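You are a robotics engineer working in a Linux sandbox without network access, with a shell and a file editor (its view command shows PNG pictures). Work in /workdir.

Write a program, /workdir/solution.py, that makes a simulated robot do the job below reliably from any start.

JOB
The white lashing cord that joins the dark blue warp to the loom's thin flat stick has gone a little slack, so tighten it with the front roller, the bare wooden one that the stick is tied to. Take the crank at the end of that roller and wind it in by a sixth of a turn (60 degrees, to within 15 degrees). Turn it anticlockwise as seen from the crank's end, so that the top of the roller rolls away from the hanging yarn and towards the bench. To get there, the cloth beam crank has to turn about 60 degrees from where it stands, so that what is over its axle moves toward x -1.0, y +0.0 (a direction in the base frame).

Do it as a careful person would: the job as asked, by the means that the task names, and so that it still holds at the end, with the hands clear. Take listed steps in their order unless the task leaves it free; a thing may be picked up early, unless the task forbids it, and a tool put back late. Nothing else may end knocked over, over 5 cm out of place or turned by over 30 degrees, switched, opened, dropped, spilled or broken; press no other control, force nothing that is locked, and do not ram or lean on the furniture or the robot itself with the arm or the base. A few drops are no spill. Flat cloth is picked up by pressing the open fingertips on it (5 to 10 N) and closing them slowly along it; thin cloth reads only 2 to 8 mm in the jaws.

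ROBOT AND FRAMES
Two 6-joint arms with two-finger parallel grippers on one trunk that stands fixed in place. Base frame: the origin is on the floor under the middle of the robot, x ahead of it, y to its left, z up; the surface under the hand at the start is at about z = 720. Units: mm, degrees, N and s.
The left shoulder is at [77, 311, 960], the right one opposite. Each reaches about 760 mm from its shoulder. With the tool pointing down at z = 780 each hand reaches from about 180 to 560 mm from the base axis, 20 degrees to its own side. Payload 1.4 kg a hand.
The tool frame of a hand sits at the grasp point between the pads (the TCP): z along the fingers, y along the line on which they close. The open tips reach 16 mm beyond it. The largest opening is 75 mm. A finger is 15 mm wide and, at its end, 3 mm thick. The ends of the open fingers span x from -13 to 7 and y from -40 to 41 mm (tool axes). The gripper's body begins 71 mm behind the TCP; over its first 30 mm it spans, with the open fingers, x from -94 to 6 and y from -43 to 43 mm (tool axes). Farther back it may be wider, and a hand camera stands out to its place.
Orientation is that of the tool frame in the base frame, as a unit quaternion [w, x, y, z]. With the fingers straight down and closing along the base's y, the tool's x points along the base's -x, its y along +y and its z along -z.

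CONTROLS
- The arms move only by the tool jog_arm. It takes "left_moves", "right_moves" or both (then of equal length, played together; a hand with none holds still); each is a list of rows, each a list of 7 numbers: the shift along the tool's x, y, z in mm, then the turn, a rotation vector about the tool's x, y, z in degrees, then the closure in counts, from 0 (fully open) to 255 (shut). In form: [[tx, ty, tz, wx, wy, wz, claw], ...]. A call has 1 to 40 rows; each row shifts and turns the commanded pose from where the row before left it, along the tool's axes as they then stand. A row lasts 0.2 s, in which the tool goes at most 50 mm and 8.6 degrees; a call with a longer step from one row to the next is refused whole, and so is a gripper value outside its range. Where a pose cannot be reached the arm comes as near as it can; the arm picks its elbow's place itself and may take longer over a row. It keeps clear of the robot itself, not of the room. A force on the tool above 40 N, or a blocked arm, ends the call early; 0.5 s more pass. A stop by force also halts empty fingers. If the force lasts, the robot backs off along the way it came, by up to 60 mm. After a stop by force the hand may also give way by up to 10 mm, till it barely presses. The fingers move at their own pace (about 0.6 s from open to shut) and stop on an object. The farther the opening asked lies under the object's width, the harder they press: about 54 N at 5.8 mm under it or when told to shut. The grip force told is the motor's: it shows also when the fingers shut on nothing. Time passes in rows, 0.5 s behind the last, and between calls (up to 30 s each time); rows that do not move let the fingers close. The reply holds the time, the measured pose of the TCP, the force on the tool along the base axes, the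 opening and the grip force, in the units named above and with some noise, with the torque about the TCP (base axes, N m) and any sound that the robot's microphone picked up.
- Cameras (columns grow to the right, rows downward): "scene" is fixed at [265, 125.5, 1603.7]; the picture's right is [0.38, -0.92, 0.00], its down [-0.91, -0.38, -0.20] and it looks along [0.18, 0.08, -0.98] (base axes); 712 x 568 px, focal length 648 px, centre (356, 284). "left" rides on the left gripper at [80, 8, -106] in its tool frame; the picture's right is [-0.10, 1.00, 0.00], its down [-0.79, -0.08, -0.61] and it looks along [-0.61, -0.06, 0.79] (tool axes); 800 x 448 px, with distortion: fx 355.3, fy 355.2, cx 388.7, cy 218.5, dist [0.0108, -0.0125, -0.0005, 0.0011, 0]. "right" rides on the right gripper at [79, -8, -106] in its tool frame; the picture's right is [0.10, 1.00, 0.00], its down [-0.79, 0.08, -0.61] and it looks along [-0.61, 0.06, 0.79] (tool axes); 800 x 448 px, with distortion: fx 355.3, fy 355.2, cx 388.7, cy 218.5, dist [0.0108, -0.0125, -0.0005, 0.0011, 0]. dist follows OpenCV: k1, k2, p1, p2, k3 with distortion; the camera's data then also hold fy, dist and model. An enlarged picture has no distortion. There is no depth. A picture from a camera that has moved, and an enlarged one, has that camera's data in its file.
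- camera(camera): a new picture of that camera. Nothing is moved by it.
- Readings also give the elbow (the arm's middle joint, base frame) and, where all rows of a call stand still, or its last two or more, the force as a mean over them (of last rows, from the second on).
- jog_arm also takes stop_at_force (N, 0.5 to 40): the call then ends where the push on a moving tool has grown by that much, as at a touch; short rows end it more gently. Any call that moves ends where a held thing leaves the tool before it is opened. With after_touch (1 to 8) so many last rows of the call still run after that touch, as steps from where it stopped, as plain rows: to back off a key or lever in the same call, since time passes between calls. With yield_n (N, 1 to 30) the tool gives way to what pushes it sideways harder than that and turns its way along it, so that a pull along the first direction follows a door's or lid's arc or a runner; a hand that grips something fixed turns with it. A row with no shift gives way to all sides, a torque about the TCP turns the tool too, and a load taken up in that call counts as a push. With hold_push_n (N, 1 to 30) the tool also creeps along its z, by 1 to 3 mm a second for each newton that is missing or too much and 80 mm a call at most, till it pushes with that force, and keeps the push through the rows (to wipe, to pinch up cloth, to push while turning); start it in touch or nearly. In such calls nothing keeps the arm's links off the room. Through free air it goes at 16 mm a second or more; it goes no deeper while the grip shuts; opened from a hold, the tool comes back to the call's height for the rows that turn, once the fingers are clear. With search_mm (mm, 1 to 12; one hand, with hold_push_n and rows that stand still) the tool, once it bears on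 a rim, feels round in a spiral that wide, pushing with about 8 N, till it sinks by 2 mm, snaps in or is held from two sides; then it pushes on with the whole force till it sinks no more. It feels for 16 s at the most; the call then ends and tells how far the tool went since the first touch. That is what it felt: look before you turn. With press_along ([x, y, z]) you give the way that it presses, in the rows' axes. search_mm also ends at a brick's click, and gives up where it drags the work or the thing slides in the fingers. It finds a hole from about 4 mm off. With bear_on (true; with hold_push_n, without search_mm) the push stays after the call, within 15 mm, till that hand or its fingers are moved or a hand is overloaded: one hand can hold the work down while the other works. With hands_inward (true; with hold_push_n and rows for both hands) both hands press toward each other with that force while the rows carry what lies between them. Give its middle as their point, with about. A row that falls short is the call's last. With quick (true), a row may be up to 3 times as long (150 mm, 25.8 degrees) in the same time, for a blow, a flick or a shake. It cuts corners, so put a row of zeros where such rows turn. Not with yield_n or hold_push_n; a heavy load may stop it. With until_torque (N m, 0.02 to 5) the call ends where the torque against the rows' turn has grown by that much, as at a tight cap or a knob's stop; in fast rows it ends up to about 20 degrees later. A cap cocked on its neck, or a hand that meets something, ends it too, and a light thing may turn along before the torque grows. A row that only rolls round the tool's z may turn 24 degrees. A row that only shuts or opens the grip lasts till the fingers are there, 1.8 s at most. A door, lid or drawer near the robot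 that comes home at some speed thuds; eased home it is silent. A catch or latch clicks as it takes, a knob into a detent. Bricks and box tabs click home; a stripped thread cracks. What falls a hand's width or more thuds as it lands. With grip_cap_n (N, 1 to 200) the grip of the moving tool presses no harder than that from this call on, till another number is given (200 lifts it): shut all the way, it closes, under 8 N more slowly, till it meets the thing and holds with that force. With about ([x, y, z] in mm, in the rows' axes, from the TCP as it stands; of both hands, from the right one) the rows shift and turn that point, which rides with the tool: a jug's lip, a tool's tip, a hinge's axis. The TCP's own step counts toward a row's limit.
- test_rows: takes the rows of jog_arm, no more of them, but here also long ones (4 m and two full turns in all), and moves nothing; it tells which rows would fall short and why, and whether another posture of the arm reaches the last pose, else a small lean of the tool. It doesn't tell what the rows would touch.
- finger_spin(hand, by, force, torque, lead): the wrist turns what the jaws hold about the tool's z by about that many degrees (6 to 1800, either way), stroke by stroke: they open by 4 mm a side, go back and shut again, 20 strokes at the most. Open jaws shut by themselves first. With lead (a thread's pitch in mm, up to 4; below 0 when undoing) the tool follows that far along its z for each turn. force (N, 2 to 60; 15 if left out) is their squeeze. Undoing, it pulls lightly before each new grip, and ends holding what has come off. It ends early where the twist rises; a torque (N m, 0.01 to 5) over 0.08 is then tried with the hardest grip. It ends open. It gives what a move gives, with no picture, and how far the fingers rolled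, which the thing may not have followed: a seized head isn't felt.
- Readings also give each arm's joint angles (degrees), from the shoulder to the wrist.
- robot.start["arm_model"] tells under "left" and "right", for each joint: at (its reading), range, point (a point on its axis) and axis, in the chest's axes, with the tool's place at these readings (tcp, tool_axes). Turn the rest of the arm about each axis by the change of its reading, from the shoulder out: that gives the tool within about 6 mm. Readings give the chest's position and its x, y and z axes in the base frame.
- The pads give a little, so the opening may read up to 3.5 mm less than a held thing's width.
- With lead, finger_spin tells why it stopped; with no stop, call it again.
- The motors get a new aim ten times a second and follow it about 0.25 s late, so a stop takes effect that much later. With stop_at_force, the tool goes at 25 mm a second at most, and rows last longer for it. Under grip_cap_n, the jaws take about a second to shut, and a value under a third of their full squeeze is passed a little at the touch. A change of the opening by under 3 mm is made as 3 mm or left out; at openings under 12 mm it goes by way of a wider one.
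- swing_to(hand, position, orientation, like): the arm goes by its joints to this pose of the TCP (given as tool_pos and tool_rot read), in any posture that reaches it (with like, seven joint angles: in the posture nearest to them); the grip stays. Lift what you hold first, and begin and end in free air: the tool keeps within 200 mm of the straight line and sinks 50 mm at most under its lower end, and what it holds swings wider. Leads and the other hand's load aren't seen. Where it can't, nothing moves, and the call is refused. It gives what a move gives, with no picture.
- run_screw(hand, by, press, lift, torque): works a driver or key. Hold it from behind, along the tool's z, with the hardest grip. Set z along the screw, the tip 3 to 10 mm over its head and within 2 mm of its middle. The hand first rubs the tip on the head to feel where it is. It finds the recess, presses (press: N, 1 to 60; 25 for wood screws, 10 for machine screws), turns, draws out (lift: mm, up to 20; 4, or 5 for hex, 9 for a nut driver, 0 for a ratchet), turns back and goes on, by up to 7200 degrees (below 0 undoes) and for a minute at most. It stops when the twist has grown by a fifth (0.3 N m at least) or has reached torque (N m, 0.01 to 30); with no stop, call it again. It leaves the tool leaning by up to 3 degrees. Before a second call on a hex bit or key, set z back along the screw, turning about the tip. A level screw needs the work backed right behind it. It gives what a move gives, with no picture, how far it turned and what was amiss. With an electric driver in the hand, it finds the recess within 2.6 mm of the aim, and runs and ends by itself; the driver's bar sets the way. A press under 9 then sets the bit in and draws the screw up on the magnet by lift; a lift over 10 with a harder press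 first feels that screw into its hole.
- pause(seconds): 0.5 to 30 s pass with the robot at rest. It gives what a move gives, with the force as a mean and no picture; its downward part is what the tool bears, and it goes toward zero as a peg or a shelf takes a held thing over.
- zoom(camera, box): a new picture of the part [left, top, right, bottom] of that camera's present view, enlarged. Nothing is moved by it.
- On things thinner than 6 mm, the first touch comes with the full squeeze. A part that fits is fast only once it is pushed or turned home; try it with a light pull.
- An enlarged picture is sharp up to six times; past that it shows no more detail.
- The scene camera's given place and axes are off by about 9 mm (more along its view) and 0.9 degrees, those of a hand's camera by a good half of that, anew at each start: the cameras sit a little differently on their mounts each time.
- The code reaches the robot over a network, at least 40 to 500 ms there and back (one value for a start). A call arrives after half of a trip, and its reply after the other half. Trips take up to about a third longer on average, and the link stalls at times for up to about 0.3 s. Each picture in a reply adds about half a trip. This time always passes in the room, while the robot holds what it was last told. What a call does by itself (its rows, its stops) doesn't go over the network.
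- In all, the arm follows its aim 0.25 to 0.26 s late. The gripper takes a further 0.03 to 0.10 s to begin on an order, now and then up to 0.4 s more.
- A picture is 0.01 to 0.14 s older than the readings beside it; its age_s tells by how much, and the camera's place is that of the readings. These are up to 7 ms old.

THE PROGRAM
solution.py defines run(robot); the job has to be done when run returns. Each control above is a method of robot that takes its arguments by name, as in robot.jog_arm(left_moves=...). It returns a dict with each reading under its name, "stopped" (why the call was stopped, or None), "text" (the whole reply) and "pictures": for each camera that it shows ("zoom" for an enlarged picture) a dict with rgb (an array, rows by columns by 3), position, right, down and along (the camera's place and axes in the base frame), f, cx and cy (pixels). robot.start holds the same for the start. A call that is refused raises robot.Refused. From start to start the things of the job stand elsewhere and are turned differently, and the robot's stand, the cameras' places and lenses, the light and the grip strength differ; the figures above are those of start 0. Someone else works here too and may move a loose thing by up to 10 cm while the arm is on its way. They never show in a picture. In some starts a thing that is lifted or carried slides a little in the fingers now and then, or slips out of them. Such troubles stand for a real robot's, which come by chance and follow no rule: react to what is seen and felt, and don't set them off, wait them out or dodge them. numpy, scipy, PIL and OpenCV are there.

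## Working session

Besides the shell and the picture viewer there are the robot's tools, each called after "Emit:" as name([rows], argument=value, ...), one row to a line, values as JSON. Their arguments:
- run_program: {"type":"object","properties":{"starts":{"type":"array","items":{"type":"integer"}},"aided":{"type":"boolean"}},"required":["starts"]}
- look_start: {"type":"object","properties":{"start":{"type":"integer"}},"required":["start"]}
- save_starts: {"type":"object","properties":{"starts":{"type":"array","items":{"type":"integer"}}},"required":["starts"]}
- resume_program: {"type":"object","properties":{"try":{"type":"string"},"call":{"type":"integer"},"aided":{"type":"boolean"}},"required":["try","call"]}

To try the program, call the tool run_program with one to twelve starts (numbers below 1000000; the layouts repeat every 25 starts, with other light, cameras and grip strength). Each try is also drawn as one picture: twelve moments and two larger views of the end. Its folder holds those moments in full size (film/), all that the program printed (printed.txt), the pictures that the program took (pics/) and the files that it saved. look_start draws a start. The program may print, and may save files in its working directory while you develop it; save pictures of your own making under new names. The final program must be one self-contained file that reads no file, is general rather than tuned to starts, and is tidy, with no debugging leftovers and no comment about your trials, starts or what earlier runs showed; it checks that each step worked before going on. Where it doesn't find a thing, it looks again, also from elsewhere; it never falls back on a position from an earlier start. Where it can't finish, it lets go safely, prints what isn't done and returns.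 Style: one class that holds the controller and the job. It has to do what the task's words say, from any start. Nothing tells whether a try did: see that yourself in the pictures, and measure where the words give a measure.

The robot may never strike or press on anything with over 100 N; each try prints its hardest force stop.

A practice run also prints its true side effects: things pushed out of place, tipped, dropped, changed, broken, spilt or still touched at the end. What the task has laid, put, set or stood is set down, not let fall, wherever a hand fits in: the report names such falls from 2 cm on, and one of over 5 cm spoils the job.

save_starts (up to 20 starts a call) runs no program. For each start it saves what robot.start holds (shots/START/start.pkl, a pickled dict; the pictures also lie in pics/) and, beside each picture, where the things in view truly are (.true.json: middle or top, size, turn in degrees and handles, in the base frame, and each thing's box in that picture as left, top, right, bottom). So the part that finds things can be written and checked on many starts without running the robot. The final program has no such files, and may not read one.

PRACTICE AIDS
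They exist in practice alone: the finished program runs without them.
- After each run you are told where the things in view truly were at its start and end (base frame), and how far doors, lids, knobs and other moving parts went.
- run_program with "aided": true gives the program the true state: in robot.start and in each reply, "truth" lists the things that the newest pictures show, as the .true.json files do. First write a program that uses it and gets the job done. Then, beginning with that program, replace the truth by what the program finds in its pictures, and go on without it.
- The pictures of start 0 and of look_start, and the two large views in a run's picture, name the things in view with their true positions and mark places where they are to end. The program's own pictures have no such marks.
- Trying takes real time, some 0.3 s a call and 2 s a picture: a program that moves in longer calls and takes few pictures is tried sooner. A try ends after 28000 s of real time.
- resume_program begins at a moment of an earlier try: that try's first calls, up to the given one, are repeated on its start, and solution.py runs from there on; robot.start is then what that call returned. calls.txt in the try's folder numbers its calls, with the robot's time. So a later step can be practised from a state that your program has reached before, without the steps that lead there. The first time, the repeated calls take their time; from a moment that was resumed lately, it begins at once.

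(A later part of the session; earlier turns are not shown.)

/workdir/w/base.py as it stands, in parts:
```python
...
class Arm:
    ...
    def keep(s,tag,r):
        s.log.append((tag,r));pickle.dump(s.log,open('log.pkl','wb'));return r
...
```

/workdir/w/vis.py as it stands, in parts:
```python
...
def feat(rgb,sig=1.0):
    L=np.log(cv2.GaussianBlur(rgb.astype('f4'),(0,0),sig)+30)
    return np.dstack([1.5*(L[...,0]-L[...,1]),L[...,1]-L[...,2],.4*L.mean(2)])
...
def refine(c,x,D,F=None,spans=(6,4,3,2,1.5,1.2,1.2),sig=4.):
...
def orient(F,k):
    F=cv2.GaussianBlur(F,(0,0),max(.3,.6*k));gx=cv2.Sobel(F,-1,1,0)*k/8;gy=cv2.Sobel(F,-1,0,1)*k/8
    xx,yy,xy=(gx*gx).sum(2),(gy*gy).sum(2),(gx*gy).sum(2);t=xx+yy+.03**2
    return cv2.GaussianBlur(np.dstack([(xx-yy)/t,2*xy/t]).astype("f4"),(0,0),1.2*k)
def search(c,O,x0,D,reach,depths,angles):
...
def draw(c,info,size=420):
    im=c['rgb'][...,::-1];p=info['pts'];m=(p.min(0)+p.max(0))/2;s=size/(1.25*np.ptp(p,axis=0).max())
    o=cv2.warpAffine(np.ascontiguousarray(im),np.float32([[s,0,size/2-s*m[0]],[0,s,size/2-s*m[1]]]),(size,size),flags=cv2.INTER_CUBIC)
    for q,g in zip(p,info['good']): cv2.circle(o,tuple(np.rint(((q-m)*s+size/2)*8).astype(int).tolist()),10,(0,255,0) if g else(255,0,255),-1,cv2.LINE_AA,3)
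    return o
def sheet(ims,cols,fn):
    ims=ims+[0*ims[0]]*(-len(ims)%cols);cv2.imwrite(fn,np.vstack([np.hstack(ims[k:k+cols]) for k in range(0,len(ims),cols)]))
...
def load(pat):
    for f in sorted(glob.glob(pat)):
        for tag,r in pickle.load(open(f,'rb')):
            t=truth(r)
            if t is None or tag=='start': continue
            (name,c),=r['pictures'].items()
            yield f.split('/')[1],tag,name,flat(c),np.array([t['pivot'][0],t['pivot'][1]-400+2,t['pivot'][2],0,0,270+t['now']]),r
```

View /workdir/w/a.png

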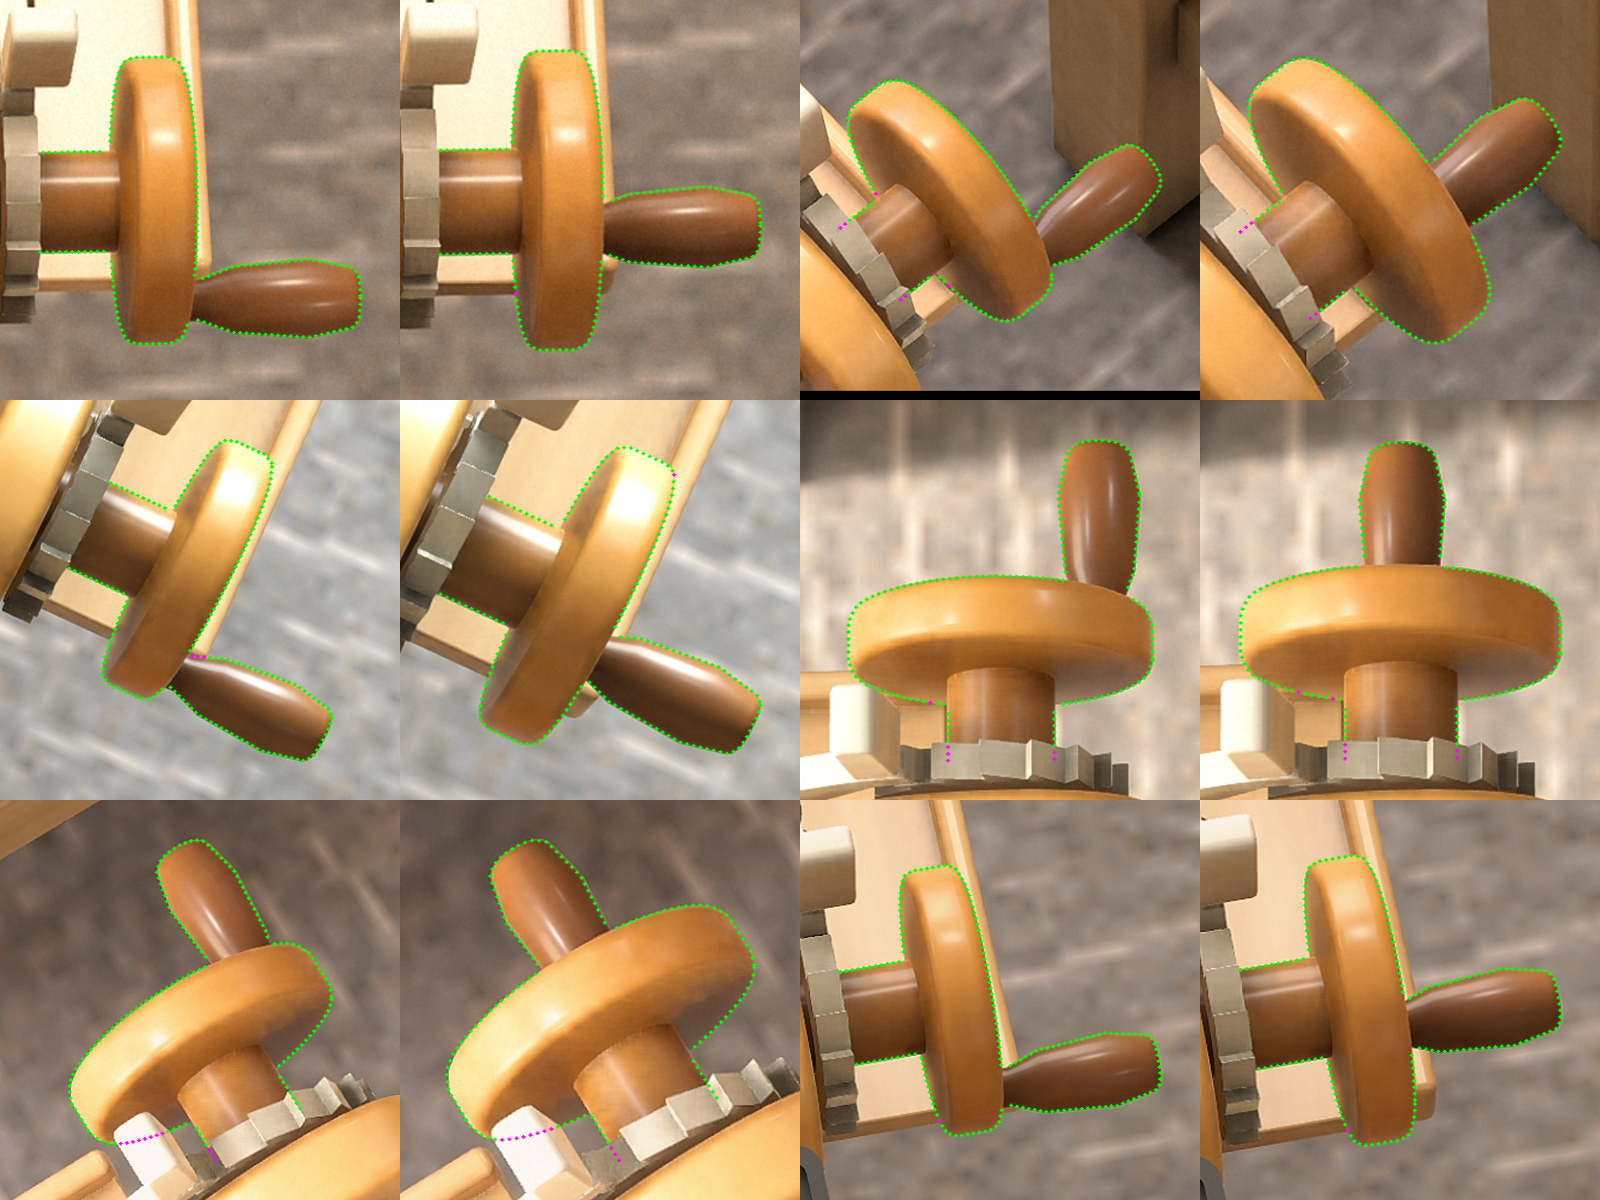

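```bash
cd /workdir; cat > w/t3.py <<'EOF'
import sys;sys.path.insert(0,'w')
from vis import *
import time
D=pickle.load(open('w/D.pkl','rb'))
ims=[];keep=[]
for run,tag,name,c,xt,r in load('runs/006_*/log.pkl'):
    if tag not in('far','near','in','held','w2','w5','wound','open','out','far1'): continue
    t=time.time();F=feat(c['rgb']);k=c['f']/((xt[:3]-c['position'])@c['along'])
    b=search(c,orient(F,k),xt,D,30,(-30,-20,-10,0,10,20,30),[xt[5]])
    x,info=max((refine(c,bb[1],D,F) for bb in b[:3]),key=lambda z:z[1]['good'].mean())
    print(run,tag,round(b[0][0],2),x-xt,np.array(info['q']),round(info['sd'][5],1))
    ims.append(draw(c,info,190));keep.append((run,tag,c,x,xt))
sheet(ims,10,'w/a.png')
EOF
python3 w/t3.py
```

```text
006_start11 far 0.5 [ 8.64 -1.15 -5.48  5.56 -1.22  0.17] [1.   0.97 0.86] 1.0
006_start11 near 0.45 [ 21.63 -14.11 -10.09   2.51  -4.29  -0.85] [0.48 0.75 0.54] 1.4
006_start11 in 0.36 [ 10.36 -12.13   0.12   6.14  -0.86  -1.57] [0.91 1.   0.71] 0.7
006_start11 held 0.36 [ 10.2  -11.87   0.33   6.04  -0.89  -2.08] [0.98 0.98 0.68] 0.6
006_start11 w2 0.39 [  5.49 -11.46   0.24   3.61  -1.03 -21.98] [0.55 0.59 0.45] 1.1
006_start11 w5 0.37 [  9.73 -13.82   1.13   5.89  -0.67 -26.55] [0.95 0.54 0.76] 1.2
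006_start11 wound 0.32 [  9.64 -13.62   1.65   5.86  -0.06  -2.18] [0.92 1.   0.75] 0.9
006_start11 open 0.32 [  8.94 -13.11   1.99   6.09  -0.11  -2.01] [0.93 1.   0.75] 1.0
006_start11 out 0.41 [-2.82 -5.47  3.59  4.52 -2.31 17.82] [0.55 0.61 0.52] 1.2
006_start11 far1 0.46 [16.21  1.35 -8.37  3.74  1.51 -6.99] [0.44 0.73 0.38] 1.2
006_start17 far 0.71 [ 1.94  2.54 -0.72  1.08  1.09  3.44] [0.98 1.   0.74] 1.3
006_start17 near 0.66 [ 1.16 -0.73  0.91  1.06  1.26  2.18] [0.98 1.   0.93] 1.1
006_start17 in 0.58 [ 1.49 -3.13  0.57  1.33  1.51  0.35] [0.98 0.9  1.  ] 0.9
006_start17 held 0.57 [ 0.9  -2.76  0.93  1.21  1.43  0.29] [1. 1. 1.] 0.9
006_start17 w2 0.53 [ 1.03 -3.42  0.63  1.24  1.27  1.2 ] [0.98 1.   0.9 ] 1.2
006_start17 w5 0.5 [ 0.68 -4.05  0.86  1.28  1.1   1.05] [1.   0.92 0.95] 0.9
006_start17 wound 0.48 [ 0.62 -4.75  1.21  1.41  1.21  1.11] [0.99 1.   0.86] 0.9
006_start17 open 0.49 [ 0.74 -3.65  1.89  1.44  1.31  1.57] [0.99 1.   0.86] 0.9
006_start17 out 0.63 [0.23 1.44 1.37 1.36 1.43 0.76] [0.97 1.   1.  ] 0.7
006_start17 far1 0.69 [ 2.31  4.62 -1.54  1.64  1.1   0.79] [0.83 1.   1.  ] 0.8
006_start22 far 0.7 [  4.09 -12.22 -28.73  -0.01  -2.94  -2.05] [0.94 0.89 0.62] 1.4
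006_start22 near 0.71 [  7.5   -8.61 -23.07   0.57  -2.88  -2.91] [0.93 0.93 0.63] 1.2
006_start22 in 0.65 [  9.93  -6.6  -20.47   0.96  -2.38  -3.49] [1.   0.98 0.67] 0.9
006_start22 held 0.62 [ 10.72  -6.99 -20.1    0.99  -2.45  -4.1 ] [0.99 0.95 0.64] 0.9
006_start22 w2 0.53 [ 11.15  -7.08 -19.48   0.74  -2.56  -5.89] [0.98 0.58 0.78] 1.4
006_start22 wound 0.51 [ 10.8   -6.97 -18.2    0.87  -2.67  -5.21] [0.98 0.51 0.82] 1.0
006_start22 open 0.61 [ 10.2   -7.18 -17.95   0.99  -2.69  -4.61] [0.98 1.   0.82] 0.8
006_start22 out 0.68 [  5.84  -6.2  -22.42   0.75  -2.94  -4.2 ] [0.94 0.85 0.55] 0.8
006_start22 far1 0.7 [  2.07  -9.62 -27.13   0.1   -2.89  -4.34] [0.93 0.69 0.71] 0.8
006_start4 far 0.68 [ 2.78 11.5   8.05  1.51  0.59  2.79] [0.92 0.83 0.96] 1.4
006_start4 near 0.66 [-0.17  8.18  8.61  1.34  0.66  4.81] [1.   0.93 0.95] 1.1
006_start4 in 0.64 [-2.19  6.23  7.53  1.45  1.2   2.97] [1. 1. 1.] 0.8
006_start4 held 0.62 [-2.3   6.47  7.49  1.37  1.38  2.88] [1.   0.98 1.  ] 1.0
006_start4 w2 0.63 [-2.91  6.05  7.06  1.23  0.96  4.4 ] [0.97 0.93 1.  ] 1.0
006_start4 w5 0.61 [-2.96  6.21  6.55  1.36  1.05  3.27] [0.99 0.97 0.96] 1.0
006_start4 wound 0.58 [-3.05  5.31  6.18  1.64  0.95  2.51] [0.96 1.   1.  ] 0.9
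006_start4 open 0.55 [-2.89  4.96  6.34  1.52  0.97  2.6 ] [0.94 1.   1.  ] 1.1
006_start4 out 0.56 [-2.27 10.56  9.76  1.79  1.33  3.31] [0.92 0.91 0.75] 0.8
006_start4 far1 0.69 [ 0.59 13.76  9.9   1.41  0.44  3.01] [0.97 0.68 1.  ] 0.7
006_start6 far 0.58 [-9.98 13.97 24.5   3.23  0.13  4.48] [0.99 0.98 1.  ] 1.0
006_start6 near 0.54 [-12.68   8.66  25.05   2.96   0.09   4.41] [1.  1.  0.8] 0.7
006_start6 in 0.4 [-14.46   6.78  22.89   3.01   0.2    3.83] [0.98 1.   1.  ] 0.7
006_start6 held 0.39 [-14.54   7.89  22.03   3.57   0.76   1.44] [0.97 0.96 1.  ] 0.7
006_start6 w2 0.37 [-13.33   6.52  22.52   2.89   0.37   3.97] [0.99 1.   1.  ] 1.1
006_start6 w5 0.35 [-8.1   6.75 24.97  2.84  0.45  4.  ] [0.99 0.97 0.85] 1.0
006_start6 wound 0.28 [ 1.09  5.37 28.64  2.72  0.08  4.96] [1.   0.96 1.  ] 0.9
006_start6 open 0.22 [-7.89  8.25 29.89 -0.51 -1.86  2.01] [0.63 0.44 0.88] 2.1
006_start6 out 0.41 [-9.09  9.25 23.31  2.13 -0.99  4.93] [0.79 0.71 0.  ] 1.2
006_start6 far1 0.38 [ 10.67  18.47  12.16   1.45  -1.48 -16.57] [0.83 0.69 0.  ] 4.1
006_start8 far 0.68 [ 0.23  5.71 10.56  0.46 -0.06  4.33] [0.95 0.88 0.88] 1.4
006_start8 near 0.69 [-2.05  3.81  9.11  0.45  0.16  2.98] [1.   0.97 0.83] 1.1
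006_start8 in 0.63 [-4.1   3.4   8.64  0.5   0.57  2.85] [0.99 1.   1.  ] 0.9
006_start8 held 0.63 [-3.95  3.55  8.39  0.49  0.59  2.67] [1.   0.94 1.  ] 0.9
006_start8 w2 0.63 [-4.8   3.62  7.99  0.41  0.3   3.57] [0.97 1.   1.  ] 1.1
006_start8 w5 0.6 [-5.01  3.3   7.62  0.61  0.28  2.25] [0.93 1.   1.  ] 1.0
006_start8 wound 0.61 [-4.98  2.97  7.67  0.41  0.32  2.46] [0.97 1.   1.  ] 0.9
006_start8 open 0.63 [-5.13  3.51  8.31  0.4   0.29  3.39] [0.96 0.86 1.  ] 0.8
006_start8 out 0.6 [-3.92  6.77 10.36  0.79  0.76  2.78] [0.97 0.98 0.54] 0.7
006_start8 far1 0.7 [-1.93  8.62 12.23  0.46 -0.15  2.84] [0.97 0.68 0.92] 0.7
```

View /workdir/w/a.png

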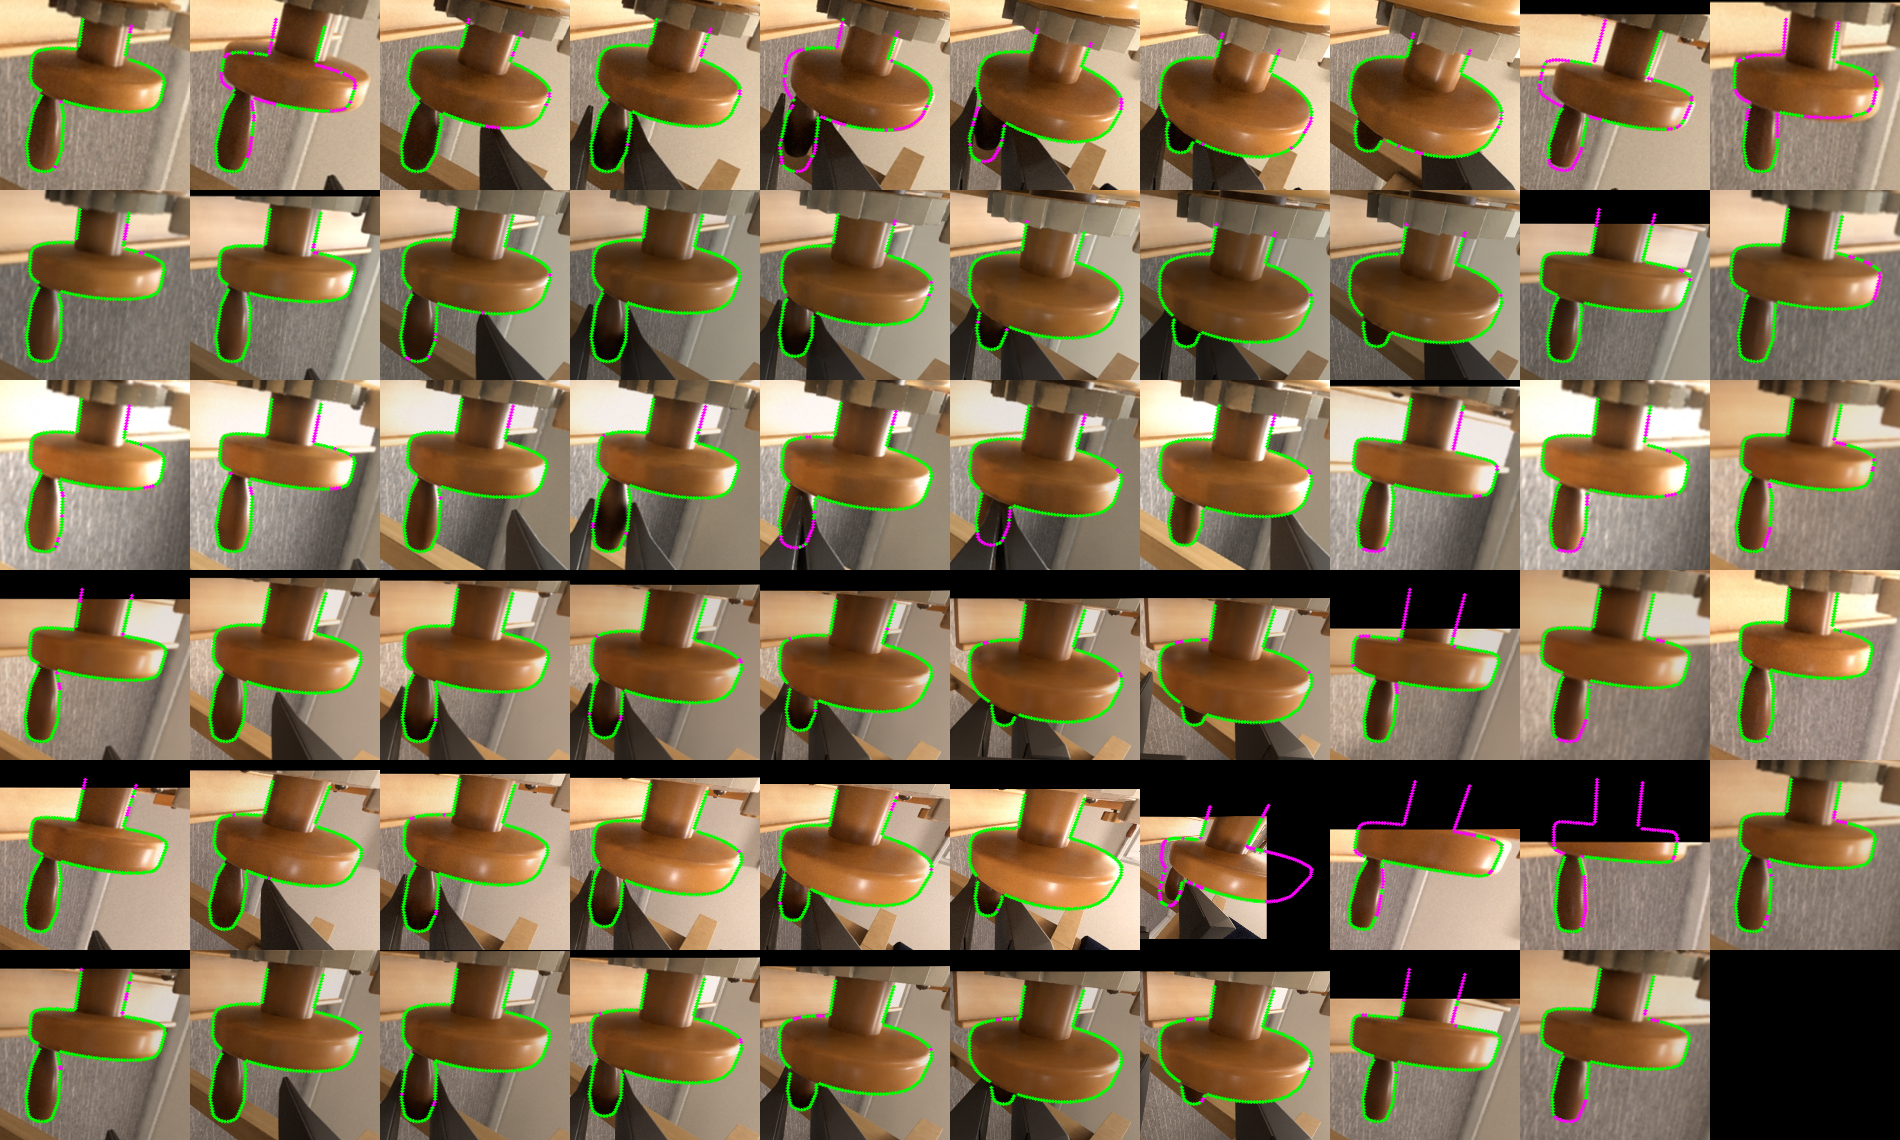

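```bash
cd /workdir && ls -la . w runs && cat w/vis.py && cat w/base.py && cat w/kin.py
```

```text
.:
total 32
drwxr-xr-x  7 agent agent 4096 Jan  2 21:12 .
drwxr-xr-x 22 root  root  4096 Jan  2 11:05 ..
drwxr-xr-x  2 agent agent 4096 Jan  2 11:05 pics
drwxr-xr-x 12 agent agent 4096 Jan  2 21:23 runs
drwxr-xr-x 27 agent agent 4096 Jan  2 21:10 shots
-rw-r--r--  1 agent agent 3907 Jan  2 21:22 solution.py
drwxr-xr-x  3 agent agent 4096 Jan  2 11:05 start0
drwxr-xr-x  2 agent agent 4096 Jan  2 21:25 w

runs:
total 48
drwxr-xr-x 12 agent agent 4096 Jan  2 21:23 .
drwxr-xr-x  7 agent agent 4096 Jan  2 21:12 ..
drwxr-xr-x  3 agent agent 4096 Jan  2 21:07 002_start1
drwxr-xr-x  4 agent agent 4096 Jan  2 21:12 004_start0
drwxr-xr-x  4 agent agent 4096 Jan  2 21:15 005_start0
drwxr-xr-x  4 agent agent 4096 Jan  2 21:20 006_start11
drwxr-xr-x  4 agent agent 4096 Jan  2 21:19 006_start17
drwxr-xr-x  4 agent agent 4096 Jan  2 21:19 006_start22
drwxr-xr-x  4 agent agent 4096 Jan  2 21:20 006_start4
drwxr-xr-x  4 agent agent 4096 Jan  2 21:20 006_start6
drwxr-xr-x  4 agent agent 4096 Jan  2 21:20 006_start8
drwxr-xr-x  4 agent agent 4096 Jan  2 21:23 007_start0

w:
total 70880
drwxr-xr-x 2 agent agent     4096 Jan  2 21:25 .
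drwxr-xr-x 7 agent agent     4096 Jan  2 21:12 ..
-rw-r--r-- 1 agent agent      413 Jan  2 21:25 D.pkl
-rw-r--r-- 1 agent agent  3347140 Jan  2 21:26 a.png
-rw-r--r-- 1 agent agent  3906134 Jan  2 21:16 b.png
-rw-r--r-- 1 agent agent     2878 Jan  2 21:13 base.py
-rw-r--r-- 1 agent agent  3891628 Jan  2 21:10 crops.png
-rw-r--r-- 1 agent agent 53294353 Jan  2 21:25 fits.pkl
-rw-r--r-- 1 agent agent     1844 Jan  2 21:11 kin.py
-rw-r--r-- 1 agent agent  4012217 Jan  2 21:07 m0.png
-rw-r--r-- 1 agent agent  4063233 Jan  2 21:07 m1.png
-rw-r--r-- 1 agent agent      397 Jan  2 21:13 mont.py
-rw-r--r-- 1 agent agent      831 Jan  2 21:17 t1.py
-rw-r--r-- 1 agent agent      956 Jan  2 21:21 t2.py
-rw-r--r-- 1 agent agent      669 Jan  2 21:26 t3.py
-rw-r--r-- 1 agent agent     1331 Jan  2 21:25 t4.py
-rw-r--r-- 1 agent agent     6541 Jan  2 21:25 vis.py
import numpy as np, cv2, pickle, glob
from scipy.spatial.transform import Rotation as Rot
from scipy.optimize import least_squares
from scipy.ndimage import map_coordinates
np.set_printoptions(precision=2,suppress=True,linewidth=200)
BASE=np.array([[1.,0,0],[0,0,-1],[0,1,0]])  # columns u v a
D0=dict(Rd=33.,T=15.,fil=3.,Rh=12.,r0=5.,s1=12.,r1=8.5,s2=28.,r2=10.,s3=41.,r3=7.7,L=43.,r4=5.)
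def parts(D):
    f=D['fil'];k=f*(1-.7071)
    disc=[(0,D['Rd']-f),(-k,D['Rd']-k),(-f,D['Rd']),(-D['T']+f,D['Rd']),(-D['T']+k,D['Rd']-k),(-D['T'],D['Rd']-f)]
    peg=[(0,D['r0']),(D['s1'],D['r1']),(D['s2'],D['r2']),(D['s3'],D['r3']),(D['L'],D['r4'])]
    hub=[(-D['T'],D['Rh']),(-D['T']-20,D['Rh'])]
    ph=np.linspace(0,2*np.pi,48,endpoint=False)
    return [np.concatenate([np.c_[o+r*np.cos(ph),r*np.sin(ph),s+0*ph] for s,r in pr]) for pr,o in((disc,0),(peg,24),(hub,0))]
def place(x,P):
    M=Rot.from_rotvec(np.radians([x[3],0,x[4]])).as_matrix()@BASE@Rot.from_rotvec([0,0,np.radians(x[5])]).as_matrix()
    return x[:3]+P@M.T
def proj(c,P):
    d=P-c['position'];z=d@c['along']
    return np.stack([c['cx']+c['f']*(d@c['right'])/z,c['cy']+c['f']*(d@c['down'])/z],-1)
def outline(c,x,PP,step=1.5):
    k=c['f']/((x[:3]-c['position'])@c['along']);out=[];hulls=[];off=0
    for P in PP:
        q=proj(c,place(x,P)).astype('f4');i=cv2.convexHull(q,returnPoints=False)[:,0];j=np.roll(i,-1)
        e=q[j]-q[i];l=np.linalg.norm(e,axis=1)+1e-9;cum=np.r_[0,np.cumsum(l)]
        t=np.arange(0,cum[-1],step*k);s=np.searchsorted(cum,t,'right')-1;s=np.minimum(s,len(l)-1);w=(t-cum[s])/l[s]
        n=np.c_[e[s,1],-e[s,0]]/l[s,None]
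        out.append((i[s]+off,j[s]+off,w,n,q[i[s]]+w[:,None]*e[s]));hulls.append(q[i]);off+=len(P)
    A=np.concatenate(PP);res=[]
    for a,(i,j,w,n,q) in enumerate(out):
        ok=np.ones(len(w),bool)
        for b,h in enumerate(hulls):
            if a!=b:
                e=np.roll(h,-1,0)-h;m=np.c_[e[:,1],-e[:,0]]/(np.linalg.norm(e,axis=1)[:,None]+1e-9)
                ok&=(q@m.T-(h*m).sum(1)).max(1)>1.0*k
        if a==2: ok&=(A[i,2]!=A[j,2])
        res.append((i[ok],j[ok],w[ok],n[ok],q[ok],np.full(ok.sum(),a)))
    return [np.concatenate(z) for z in zip(*res)]+[k]
def feat(rgb,sig=1.0):
    L=np.log(cv2.GaussianBlur(rgb.astype('f4'),(0,0),sig)+30)
    return np.dstack([1.5*(L[...,0]-L[...,1]),L[...,1]-L[...,2],.4*L.mean(2)])
def edges(F,q,n,span):
    t=np.arange(-np.ceil(span)-1,np.ceil(span)+1.01,.5);tan=n[:,::-1]*[1,-1];prof=0
    for o in(-1.5,0,1.5):
        s=(q[:,None]+o*tan[:,None]+t[None,:,None]*n[:,None]).astype('f4')
        prof=prof+cv2.remap(F,s[...,0],s[...,1],cv2.INTER_LINEAR,borderMode=cv2.BORDER_REPLICATE)/3
    g=np.linalg.norm(prof[:,2:]-prof[:,:-2],axis=2);t=t[1:-1]
    peak=np.zeros_like(g);peak[:,1:-1]=g[:,1:-1]*(g[:,1:-1]>=g[:,2:])*(g[:,1:-1]>=g[:,:-2])
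    b=np.clip((peak*np.exp(-.5*(t/span*1.5)**2)).argmax(1),1,len(t)-2);r=np.arange(len(q))
    l,m,h=g[r,b-1],g[r,b],g[r,b+1]
    d=t[b]+.25*np.clip((l-h)/np.minimum(l-2*m+h,-1e-6),-1,1)
    ins=(q>2).all(1)&(q<np.array(F.shape[1::-1])-3).all(1)
    return d,peak[r,b]*ins,ins
def refine(c,x,D,F=None,spans=(6,4,3,2,1.5,1.2,1.2),sig=4.):
    PP=parts(D);A=np.concatenate(PP);x=np.array(x,float)
    if F is None: F=feat(c['rgb'])
    for sp in spans:
        i,j,w,n,q,part,k=outline(c,x,PP);P=A[i]*(1-w[:,None])+A[j]*w[:,None]
        d,g,ins=edges(F,q,n,max(sp*k,2));tgt=q+d[:,None]*n;wt=np.clip(g/.04,0,1)
        for it in range(4):
            q0=proj(c,place(x,P));r=((tgt-q0)*n).sum(1)/k
            J=np.stack([((proj(c,place(x+.01*e,P))-q0)*n).sum(1)/.01/k for e in np.eye(6)],1)
            W=wt/(1+(r/(sp*.25))**2)**2/.5**2
            pr=np.array([0,0,0,1/sig**2,1/sig**2,0]);damp=np.diag([1e-3,1e-3,1e-3,0,0,2e-3])
            H=J.T@(J*W[:,None])+np.diag(pr)
            x=x+np.linalg.solve(H+damp,J.T@(W*r)-pr*x)
    good=(abs(r)<.6)&(g>.015)
    return x,dict(q=[good[(part==a)&ins].mean() if((part==a)&ins).any() else 0 for a in range(3)],sd=np.sqrt(np.diag(np.linalg.inv(H+damp))),i=i,j=j,w=w,n=n,tgt=tgt,wt=wt,k=k,r=r,pts=q0,good=good,part=part)
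def orient(F,k):
    F=cv2.GaussianBlur(F,(0,0),max(.3,.6*k));gx=cv2.Sobel(F,-1,1,0)*k/8;gy=cv2.Sobel(F,-1,0,1)*k/8
    xx,yy,xy=(gx*gx).sum(2),(gy*gy).sum(2),(gx*gy).sum(2);t=xx+yy+.03**2
    return cv2.GaussianBlur(np.dstack([(xx-yy)/t,2*xy/t]).astype("f4"),(0,0),1.2*k)
def search(c,O,x0,D,reach,depths,angles):
    PP=parts(D);best=[]
    ray=x0[:3]-c['position'];ray=ray/np.linalg.norm(ray)
    for dz in depths:
        for th in angles:
            x=np.r_[x0[:3]+dz*ray,x0[3:5],th];i,j,w,n,q,part,k=outline(c,x,PP,2.5)
            m=int(reach*k);q=np.rint(q).astype(int);lo=q.min(0);sz=q.max(0)-lo+1
            T=np.zeros((sz[1],sz[0],2),'f4');wt=np.where(part==1,1.5,1);wt=wt/wt.sum()
            np.add.at(T,(q[:,1]-lo[1],q[:,0]-lo[0]),np.c_[n[:,0]**2-n[:,1]**2,2*n[:,0]*n[:,1]]*wt[:,None])
            win=cv2.warpAffine(O,np.float32([[1,0,m-lo[0]],[0,1,m-lo[1]]]),(int(sz[0]+2*m),int(sz[1]+2*m)),flags=cv2.INTER_NEAREST)
            _,s,_,(u,v)=cv2.minMaxLoc(cv2.matchTemplate(win,T,cv2.TM_CCORR))
            x[:3]+=((u-m)*c['right']+(v-m)*c['down'])/k;best.append((s,x))
    return sorted(best,key=lambda b:-b[0])
def flat(c):
    if 'dist' in c and np.any(c['dist']):
        K=np.array([[c['f'],0,c['cx']],[0,c['fy'],c['cy']],[0,0,1]]);K2=K.copy();K2[1,1]=c['f']
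        c=dict(c,rgb=cv2.undistort(c['rgb'],K,np.array(c['dist']),None,K2));del c['dist']
    return c
def draw(c,info,size=420):
    im=c['rgb'][...,::-1];p=info['pts'];m=(p.min(0)+p.max(0))/2;s=size/(1.25*np.ptp(p,axis=0).max())
    o=cv2.warpAffine(np.ascontiguousarray(im),np.float32([[s,0,size/2-s*m[0]],[0,s,size/2-s*m[1]]]),(size,size),flags=cv2.INTER_CUBIC)
    for q,g in zip(p,info['good']): cv2.circle(o,tuple(np.rint(((q-m)*s+size/2)*8).astype(int).tolist()),10,(0,255,0) if g else(255,0,255),-1,cv2.LINE_AA,3)
    return o
def sheet(ims,cols,fn):
    ims=ims+[0*ims[0]]*(-len(ims)%cols);cv2.imwrite(fn,np.vstack([np.hstack(ims[k:k+cols]) for k in range(0,len(ims),cols)]))
def truth(r):
    t=r.get('truth',[]);t=t if isinstance(t,list) else t['things']
    return next((a for a in t if 'crank' in a['name']),None)
def load(pat):
    for f in sorted(glob.glob(pat)):
        for tag,r in pickle.load(open(f,'rb')):
            t=truth(r)
            if t is None or tag=='start': continue
            (name,c),=r['pictures'].items()
            yield f.split('/')[1],tag,name,flat(c),np.array([t['pivot'][0],t['pivot'][1]-400+2,t['pivot'][2],0,0,270+t['now']]),r
import numpy as np, pickle
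from scipy.spatial.transform import Rotation as Rot
np.set_printoptions(precision=1,suppress=True,linewidth=200)
def frame(dip,lean,side=1):
    d,l=np.radians([dip,lean])
    u=np.array([np.cos(d),0,-np.sin(d)]);a=np.array([0,1.,0])
    z=np.cos(l)*u+np.sin(l)*a
    x=side*(np.sin(l)*u-np.cos(l)*a)
    return np.c_[x,np.cross(z,x),z]
def pose(r):
    w,x,y,z=r['right_tool_rot']
    return np.array(r['right_tool_pos'],float),Rot.from_quat([x,y,z,w]).as_matrix()
def crank(r):
    for t in r.get('truth',[]) if isinstance(r.get('truth',[]),list) else r['truth'].get('things',[]):
        if 'crank' in t['name']: return t
def pawl(r):
    for t in r.get('truth',[]) if isinstance(r.get('truth',[]),list) else r['truth'].get('things',[]):
        if 'pawl' in t['name']: return t
def proj(c,p):
    d=np.array(p)-c['position'];z=d@c['along']
    return np.array([c['cx']+c['f']*(d@c['right'])/z,c['cy']+c['f']*(d@c['down'])/z])
class Arm:
    def __init__(s,robot):
        s.robot=robot;s.r=robot.start;s.p,s.R=pose(s.r);s.claw=0;s.log=[]
    def rows(s,p,R,step=25,turn=6,n=1):
        rv=Rot.from_matrix(s.R.T@R).as_rotvec()
        n=int(max(n,np.ceil(np.linalg.norm(p-s.p)/step),np.ceil(np.degrees(np.linalg.norm(rv))/turn)))
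        out=[];d=(p-s.p)/n;Rc=s.R
        for i in range(n):
            out.append([*map(float,Rc.T@d),*map(float,np.degrees(rv)/n),s.claw])
            Rc=Rc@Rot.from_rotvec(rv/n).as_matrix()
        s.p,s.R=np.array(p,float),R
        return out
    def go(s,p,R,tag='',step=25,turn=6,n=1,**kw):
        rows=s.rows(np.array(p,float),R,step,turn,n)
        s.r=s.robot.jog_arm(right_moves=rows,**kw);s.show(tag);return s.r
    def show(s,tag):
        r=s.r;p,R=pose(r)
        c=crank(r);w=pawl(r)
        print(tag,'t',r['time_s'],'cmd',s.p,'err',p-s.p,'rot',np.degrees(Rot.from_matrix(R@s.R.T).as_rotvec()),'F',r['right_ft_force'],'gap',r['right_finger_gap'],r['right_grip_force'],'stop',r['stopped'],'now',c and c['now'],w and w['now'],'pics',list(r.get('pictures',{})), {k:v for k,v in r.items() if 'sound' in k or 'hear' in k})
    def keep(s,tag,r):
        s.log.append((tag,r));pickle.dump(s.log,open('log.pkl','wb'));return r
    def settle(s,p,R,tag,n=4,gain=.8,tol=1.5):
        for i in range(n):
            e=p-pose(s.r)[0]
            if np.linalg.norm(e)<tol: break
            s.go(s.p+gain*e,R,tag,step=8)
    def grip(s,claw,tag='grip',n=3,**kw):
        s.claw=claw
        s.r=s.robot.jog_arm(right_moves=[[0,0,0,0,0,0,claw]]*n,**kw);s.show(tag);return s.r
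def snap(a,tag,h=None):
    r=a.keep(tag,a.robot.camera(camera='right'));print('   ',tag,crank(r) and crank(r)['now'],pawl(r) and pawl(r)['now'])
    if h is not None:
        c=a.robot.start['pictures']['scene'];u,v=proj(c,h+[15,10,0])
        a.keep(tag+'z',a.robot.zoom(camera='scene',box=[int(u-70),int(v-56),int(u+70),int(v+56)]))
import numpy as np, pickle
from scipy.spatial.transform import Rotation as Rot
from scipy.optimize import least_squares
def fk(m,q,chest=np.array([0,0,960.])):
    R=np.eye(3);t=np.zeros(3);pts=[]
    for a,p,q0,qi in zip(m['axis'],m['point'],m['at'],q):
        a=np.array(a);p=np.array(p)
        pts.append(R@p+t+chest)
        if np.linalg.norm(a)<.5: continue
        Ri=Rot.from_rotvec(a/np.linalg.norm(a)*np.radians(qi-q0)).as_matrix()
        t=R@(p-Ri@p)+t;R=R@Ri
    return R@np.array(m['tcp'])+t+chest,R@np.array(m['tool_axes']).T,pts
def ik(m,p,R,q0=None):
    idx=[0,1,3,4,5,6];rg=np.array(m['range'])[idx]
    q0=np.array(m['at'] if q0 is None else q0,float)
    def res(x):
        q=np.zeros(7);q[idx]=x
        pp,RR,_=fk(m,q)
        return np.r_[pp-p,200*Rot.from_matrix(RR@R.T).as_rotvec()]
    s=least_squares(res,np.clip(q0[idx],rg[:,0]+.1,rg[:,1]-.1),bounds=(rg[:,0],rg[:,1]))
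    q=np.zeros(7);q[idx]=s.x
    return q,np.linalg.norm(s.fun)
def frame(dip,lean,side=1):
    # dip: below level in the x-z plane; lean: toward +y; side=1: camera toward -y
    d,l=np.radians([dip,lean])
    u=np.array([np.cos(d),0,-np.sin(d)]);a=np.array([0,1.,0])
    z=np.cos(l)*u+np.sin(l)*a
    x=side*(np.sin(l)*u-np.cos(l)*a)
    return np.c_[x,np.cross(z,x),z]
if __name__=='__main__':
    m=pickle.load(open('shots/0/start.pkl','rb'))['arm_model']['right']
    np.set_printoptions(precision=0,suppress=True,linewidth=200)
    for p in ([619,-70,653],[650,-20,638],[700,-20,636]):
      for side in (1,-1):
        print(p,side)
        for lean in (0,10,20,30,40):
            o=[]
            for dip in (20,30,35,40,45,50,60,70):
                q,e=ik(m,np.array(p,float),frame(dip,lean,side),[25,80,0,40,0,90,0])
                o.append(f'{dip}:e{e:.0f} el{q[3]:.0f} r{q[6]:.0f}')
            print('  lean',lean,' | '.join(o))
```

```bash
cd /workdir && cat solution.py && cat w/t3.py && python3 -c "
import pickle;print(pickle.load(open('w/D.pkl','rb')))" && nproc && free -g
```

```text
import numpy as np, pickle
from scipy.spatial.transform import Rotation as Rot
np.set_printoptions(precision=1,suppress=True,linewidth=200)
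def frame(dip,lean,side=1):
    d,l=np.radians([dip,lean])
    u=np.array([np.cos(d),0,-np.sin(d)]);a=np.array([0,1.,0])
    z=np.cos(l)*u+np.sin(l)*a
    x=side*(np.sin(l)*u-np.cos(l)*a)
    return np.c_[x,np.cross(z,x),z]
def pose(r):
    w,x,y,z=r['right_tool_rot']
    return np.array(r['right_tool_pos'],float),Rot.from_quat([x,y,z,w]).as_matrix()
def crank(r):
    for t in r.get('truth',[]) if isinstance(r.get('truth',[]),list) else r['truth'].get('things',[]):
        if 'crank' in t['name']: return t
def pawl(r):
    for t in r.get('truth',[]) if isinstance(r.get('truth',[]),list) else r['truth'].get('things',[]):
        if 'pawl' in t['name']: return t
def proj(c,p):
    d=np.array(p)-c['position'];z=d@c['along']
    return np.array([c['cx']+c['f']*(d@c['right'])/z,c['cy']+c['f']*(d@c['down'])/z])
class Arm:
    def __init__(s,robot):
        s.robot=robot;s.r=robot.start;s.p,s.R=pose(s.r);s.claw=0;s.log=[]
    def rows(s,p,R,step=25,turn=6,n=1):
        rv=Rot.from_matrix(s.R.T@R).as_rotvec()
        n=int(max(n,np.ceil(np.linalg.norm(p-s.p)/step),np.ceil(np.degrees(np.linalg.norm(rv))/turn)))
        out=[];d=(p-s.p)/n;Rc=s.R
        for i in range(n):
            out.append([*map(float,Rc.T@d),*map(float,np.degrees(rv)/n),s.claw])
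            Rc=Rc@Rot.from_rotvec(rv/n).as_matrix()
        s.p,s.R=np.array(p,float),R
        return out
    def go(s,p,R,tag='',step=25,turn=6,n=1,**kw):
        rows=s.rows(np.array(p,float),R,step,turn,n)
        s.r=s.robot.jog_arm(right_moves=rows,**kw);s.show(tag);return s.r
    def show(s,tag):
        r=s.r;p,R=pose(r)
        c=crank(r);w=pawl(r)
        print(tag,'t',r['time_s'],'cmd',s.p,'err',p-s.p,'rot',np.degrees(Rot.from_matrix(R@s.R.T).as_rotvec()),'F',r['right_ft_force'],'gap',r['right_finger_gap'],r['right_grip_force'],'stop',r['stopped'],'now',c and c['now'],w and w['now'],'pics',list(r.get('pictures',{})), {k:v for k,v in r.items() if 'sound' in k or 'hear' in k})
    def keep(s,tag,r):
        s.log.append((tag,r));pickle.dump(s.log,open('log.pkl','wb'));return r
    def settle(s,p,R,tag,n=4,gain=.8,tol=1.5):
        for i in range(n):
            e=p-pose(s.r)[0]
            if np.linalg.norm(e)<tol: break
            s.go(s.p+gain*e,R,tag,step=8)
    def grip(s,claw,tag='grip',n=3,**kw):
        s.claw=claw
        s.r=s.robot.jog_arm(right_moves=[[0,0,0,0,0,0,claw]]*n,**kw);s.show(tag);return s.r
def snap(a,tag,h=None):
    r=a.keep(tag,a.robot.camera(camera='right'));print('   ',tag,crank(r) and crank(r)['now'],pawl(r) and pawl(r)['now'])
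    if h is not None:
        c=a.robot.start['pictures']['scene'];u,v=proj(c,h+[15,10,0])
        a.keep(tag+'z',a.robot.zoom(camera='scene',box=[int(u-70),int(v-56),int(u+70),int(v+56)]))
def run(robot):
    a=Arm(robot)
    t=crank(robot.start);h=np.array(t['handles'][0])+[0,-4,0]
    a.keep('tips',robot.zoom(camera='right',box=[230,130,560,315]))
    # left camera looks along -y, a little downward
    d=np.radians(45)
    z=np.array([0,-np.cos(d),-np.sin(d)]);x=np.array([0,np.sin(d),-np.cos(d)])
    R=np.c_[x,np.cross(z,x),z]
    q=Rot.from_matrix(R).as_quat()
    try: r=robot.swing_to(hand='left',position=[h[0]-175,170,770],orientation=[q[3],q[0],q[1],q[2]]);print(r['left_tool_pos'])
    except robot.Refused as e: print(e)
    R=frame(46,8,-1)
    a.go(h-R[:,2]*160+[0,0,50],R,'over')
    a.go(h-R[:,2]*70,R,'near')
    for dip in (46,40,36):
        R=frame(dip,8,-1)
        a.go(h-R[:,2]*0+[0,-0,0],R,'in',step=8);a.settle(h,R,'set',tol=2.5)
        a.keep('left',robot.camera(camera='left'))
        a.keep('leftz',robot.zoom(camera='left',box=[240,130,560,310]))
    a.keep('tips',robot.zoom(camera='right',box=[230,30,560,215]))
    a.go(h-R[:,2]*50,R,'near',step=8)
    a.go(a.p+[0,0,100],R,'up')
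import sys;sys.path.insert(0,'w')
from vis import *
import time
D=pickle.load(open('w/D.pkl','rb'))
ims=[];keep=[]
for run,tag,name,c,xt,r in load('runs/006_*/log.pkl'):
    if tag not in('far','near','in','held','w2','w5','wound','open','out','far1'): continue
    t=time.time();F=feat(c['rgb']);k=c['f']/((xt[:3]-c['position'])@c['along'])
    b=search(c,orient(F,k),xt,D,30,(-30,-20,-10,0,10,20,30),[xt[5]])
    x,info=max((refine(c,bb[1],D,F) for bb in b[:3]),key=lambda z:z[1]['good'].mean())
    print(run,tag,round(b[0][0],2),x-xt,np.array(info['q']),round(info['sd'][5],1))
    ims.append(draw(c,info,190));keep.append((run,tag,c,x,xt))
sheet(ims,10,'w/a.png')
{'Rd': np.float64(33.88255149220412), 'T': np.float64(14.007001656152942), 'fil': np.float64(3.033624306345822), 'Rh': np.float64(11.792616267315104), 'r0': np.float64(3.304851126821668), 's1': np.float64(12.569044614885543), 'r1': np.float64(7.843524438150916), 's2': np.float64(30.56205206268908), 'r2': np.float64(9.305508435288317), 's3': np.float64(40.700841962606276), 'r3': np.float64(7.16914524903673), 'L': np.float64(41.99018285758934), 'r4': np.float64(5.848280255338909)}
2
               total        used        free      shared  buff/cache   available
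Mem:               3           0           3           0           0           3
Swap:              0           0           0
```

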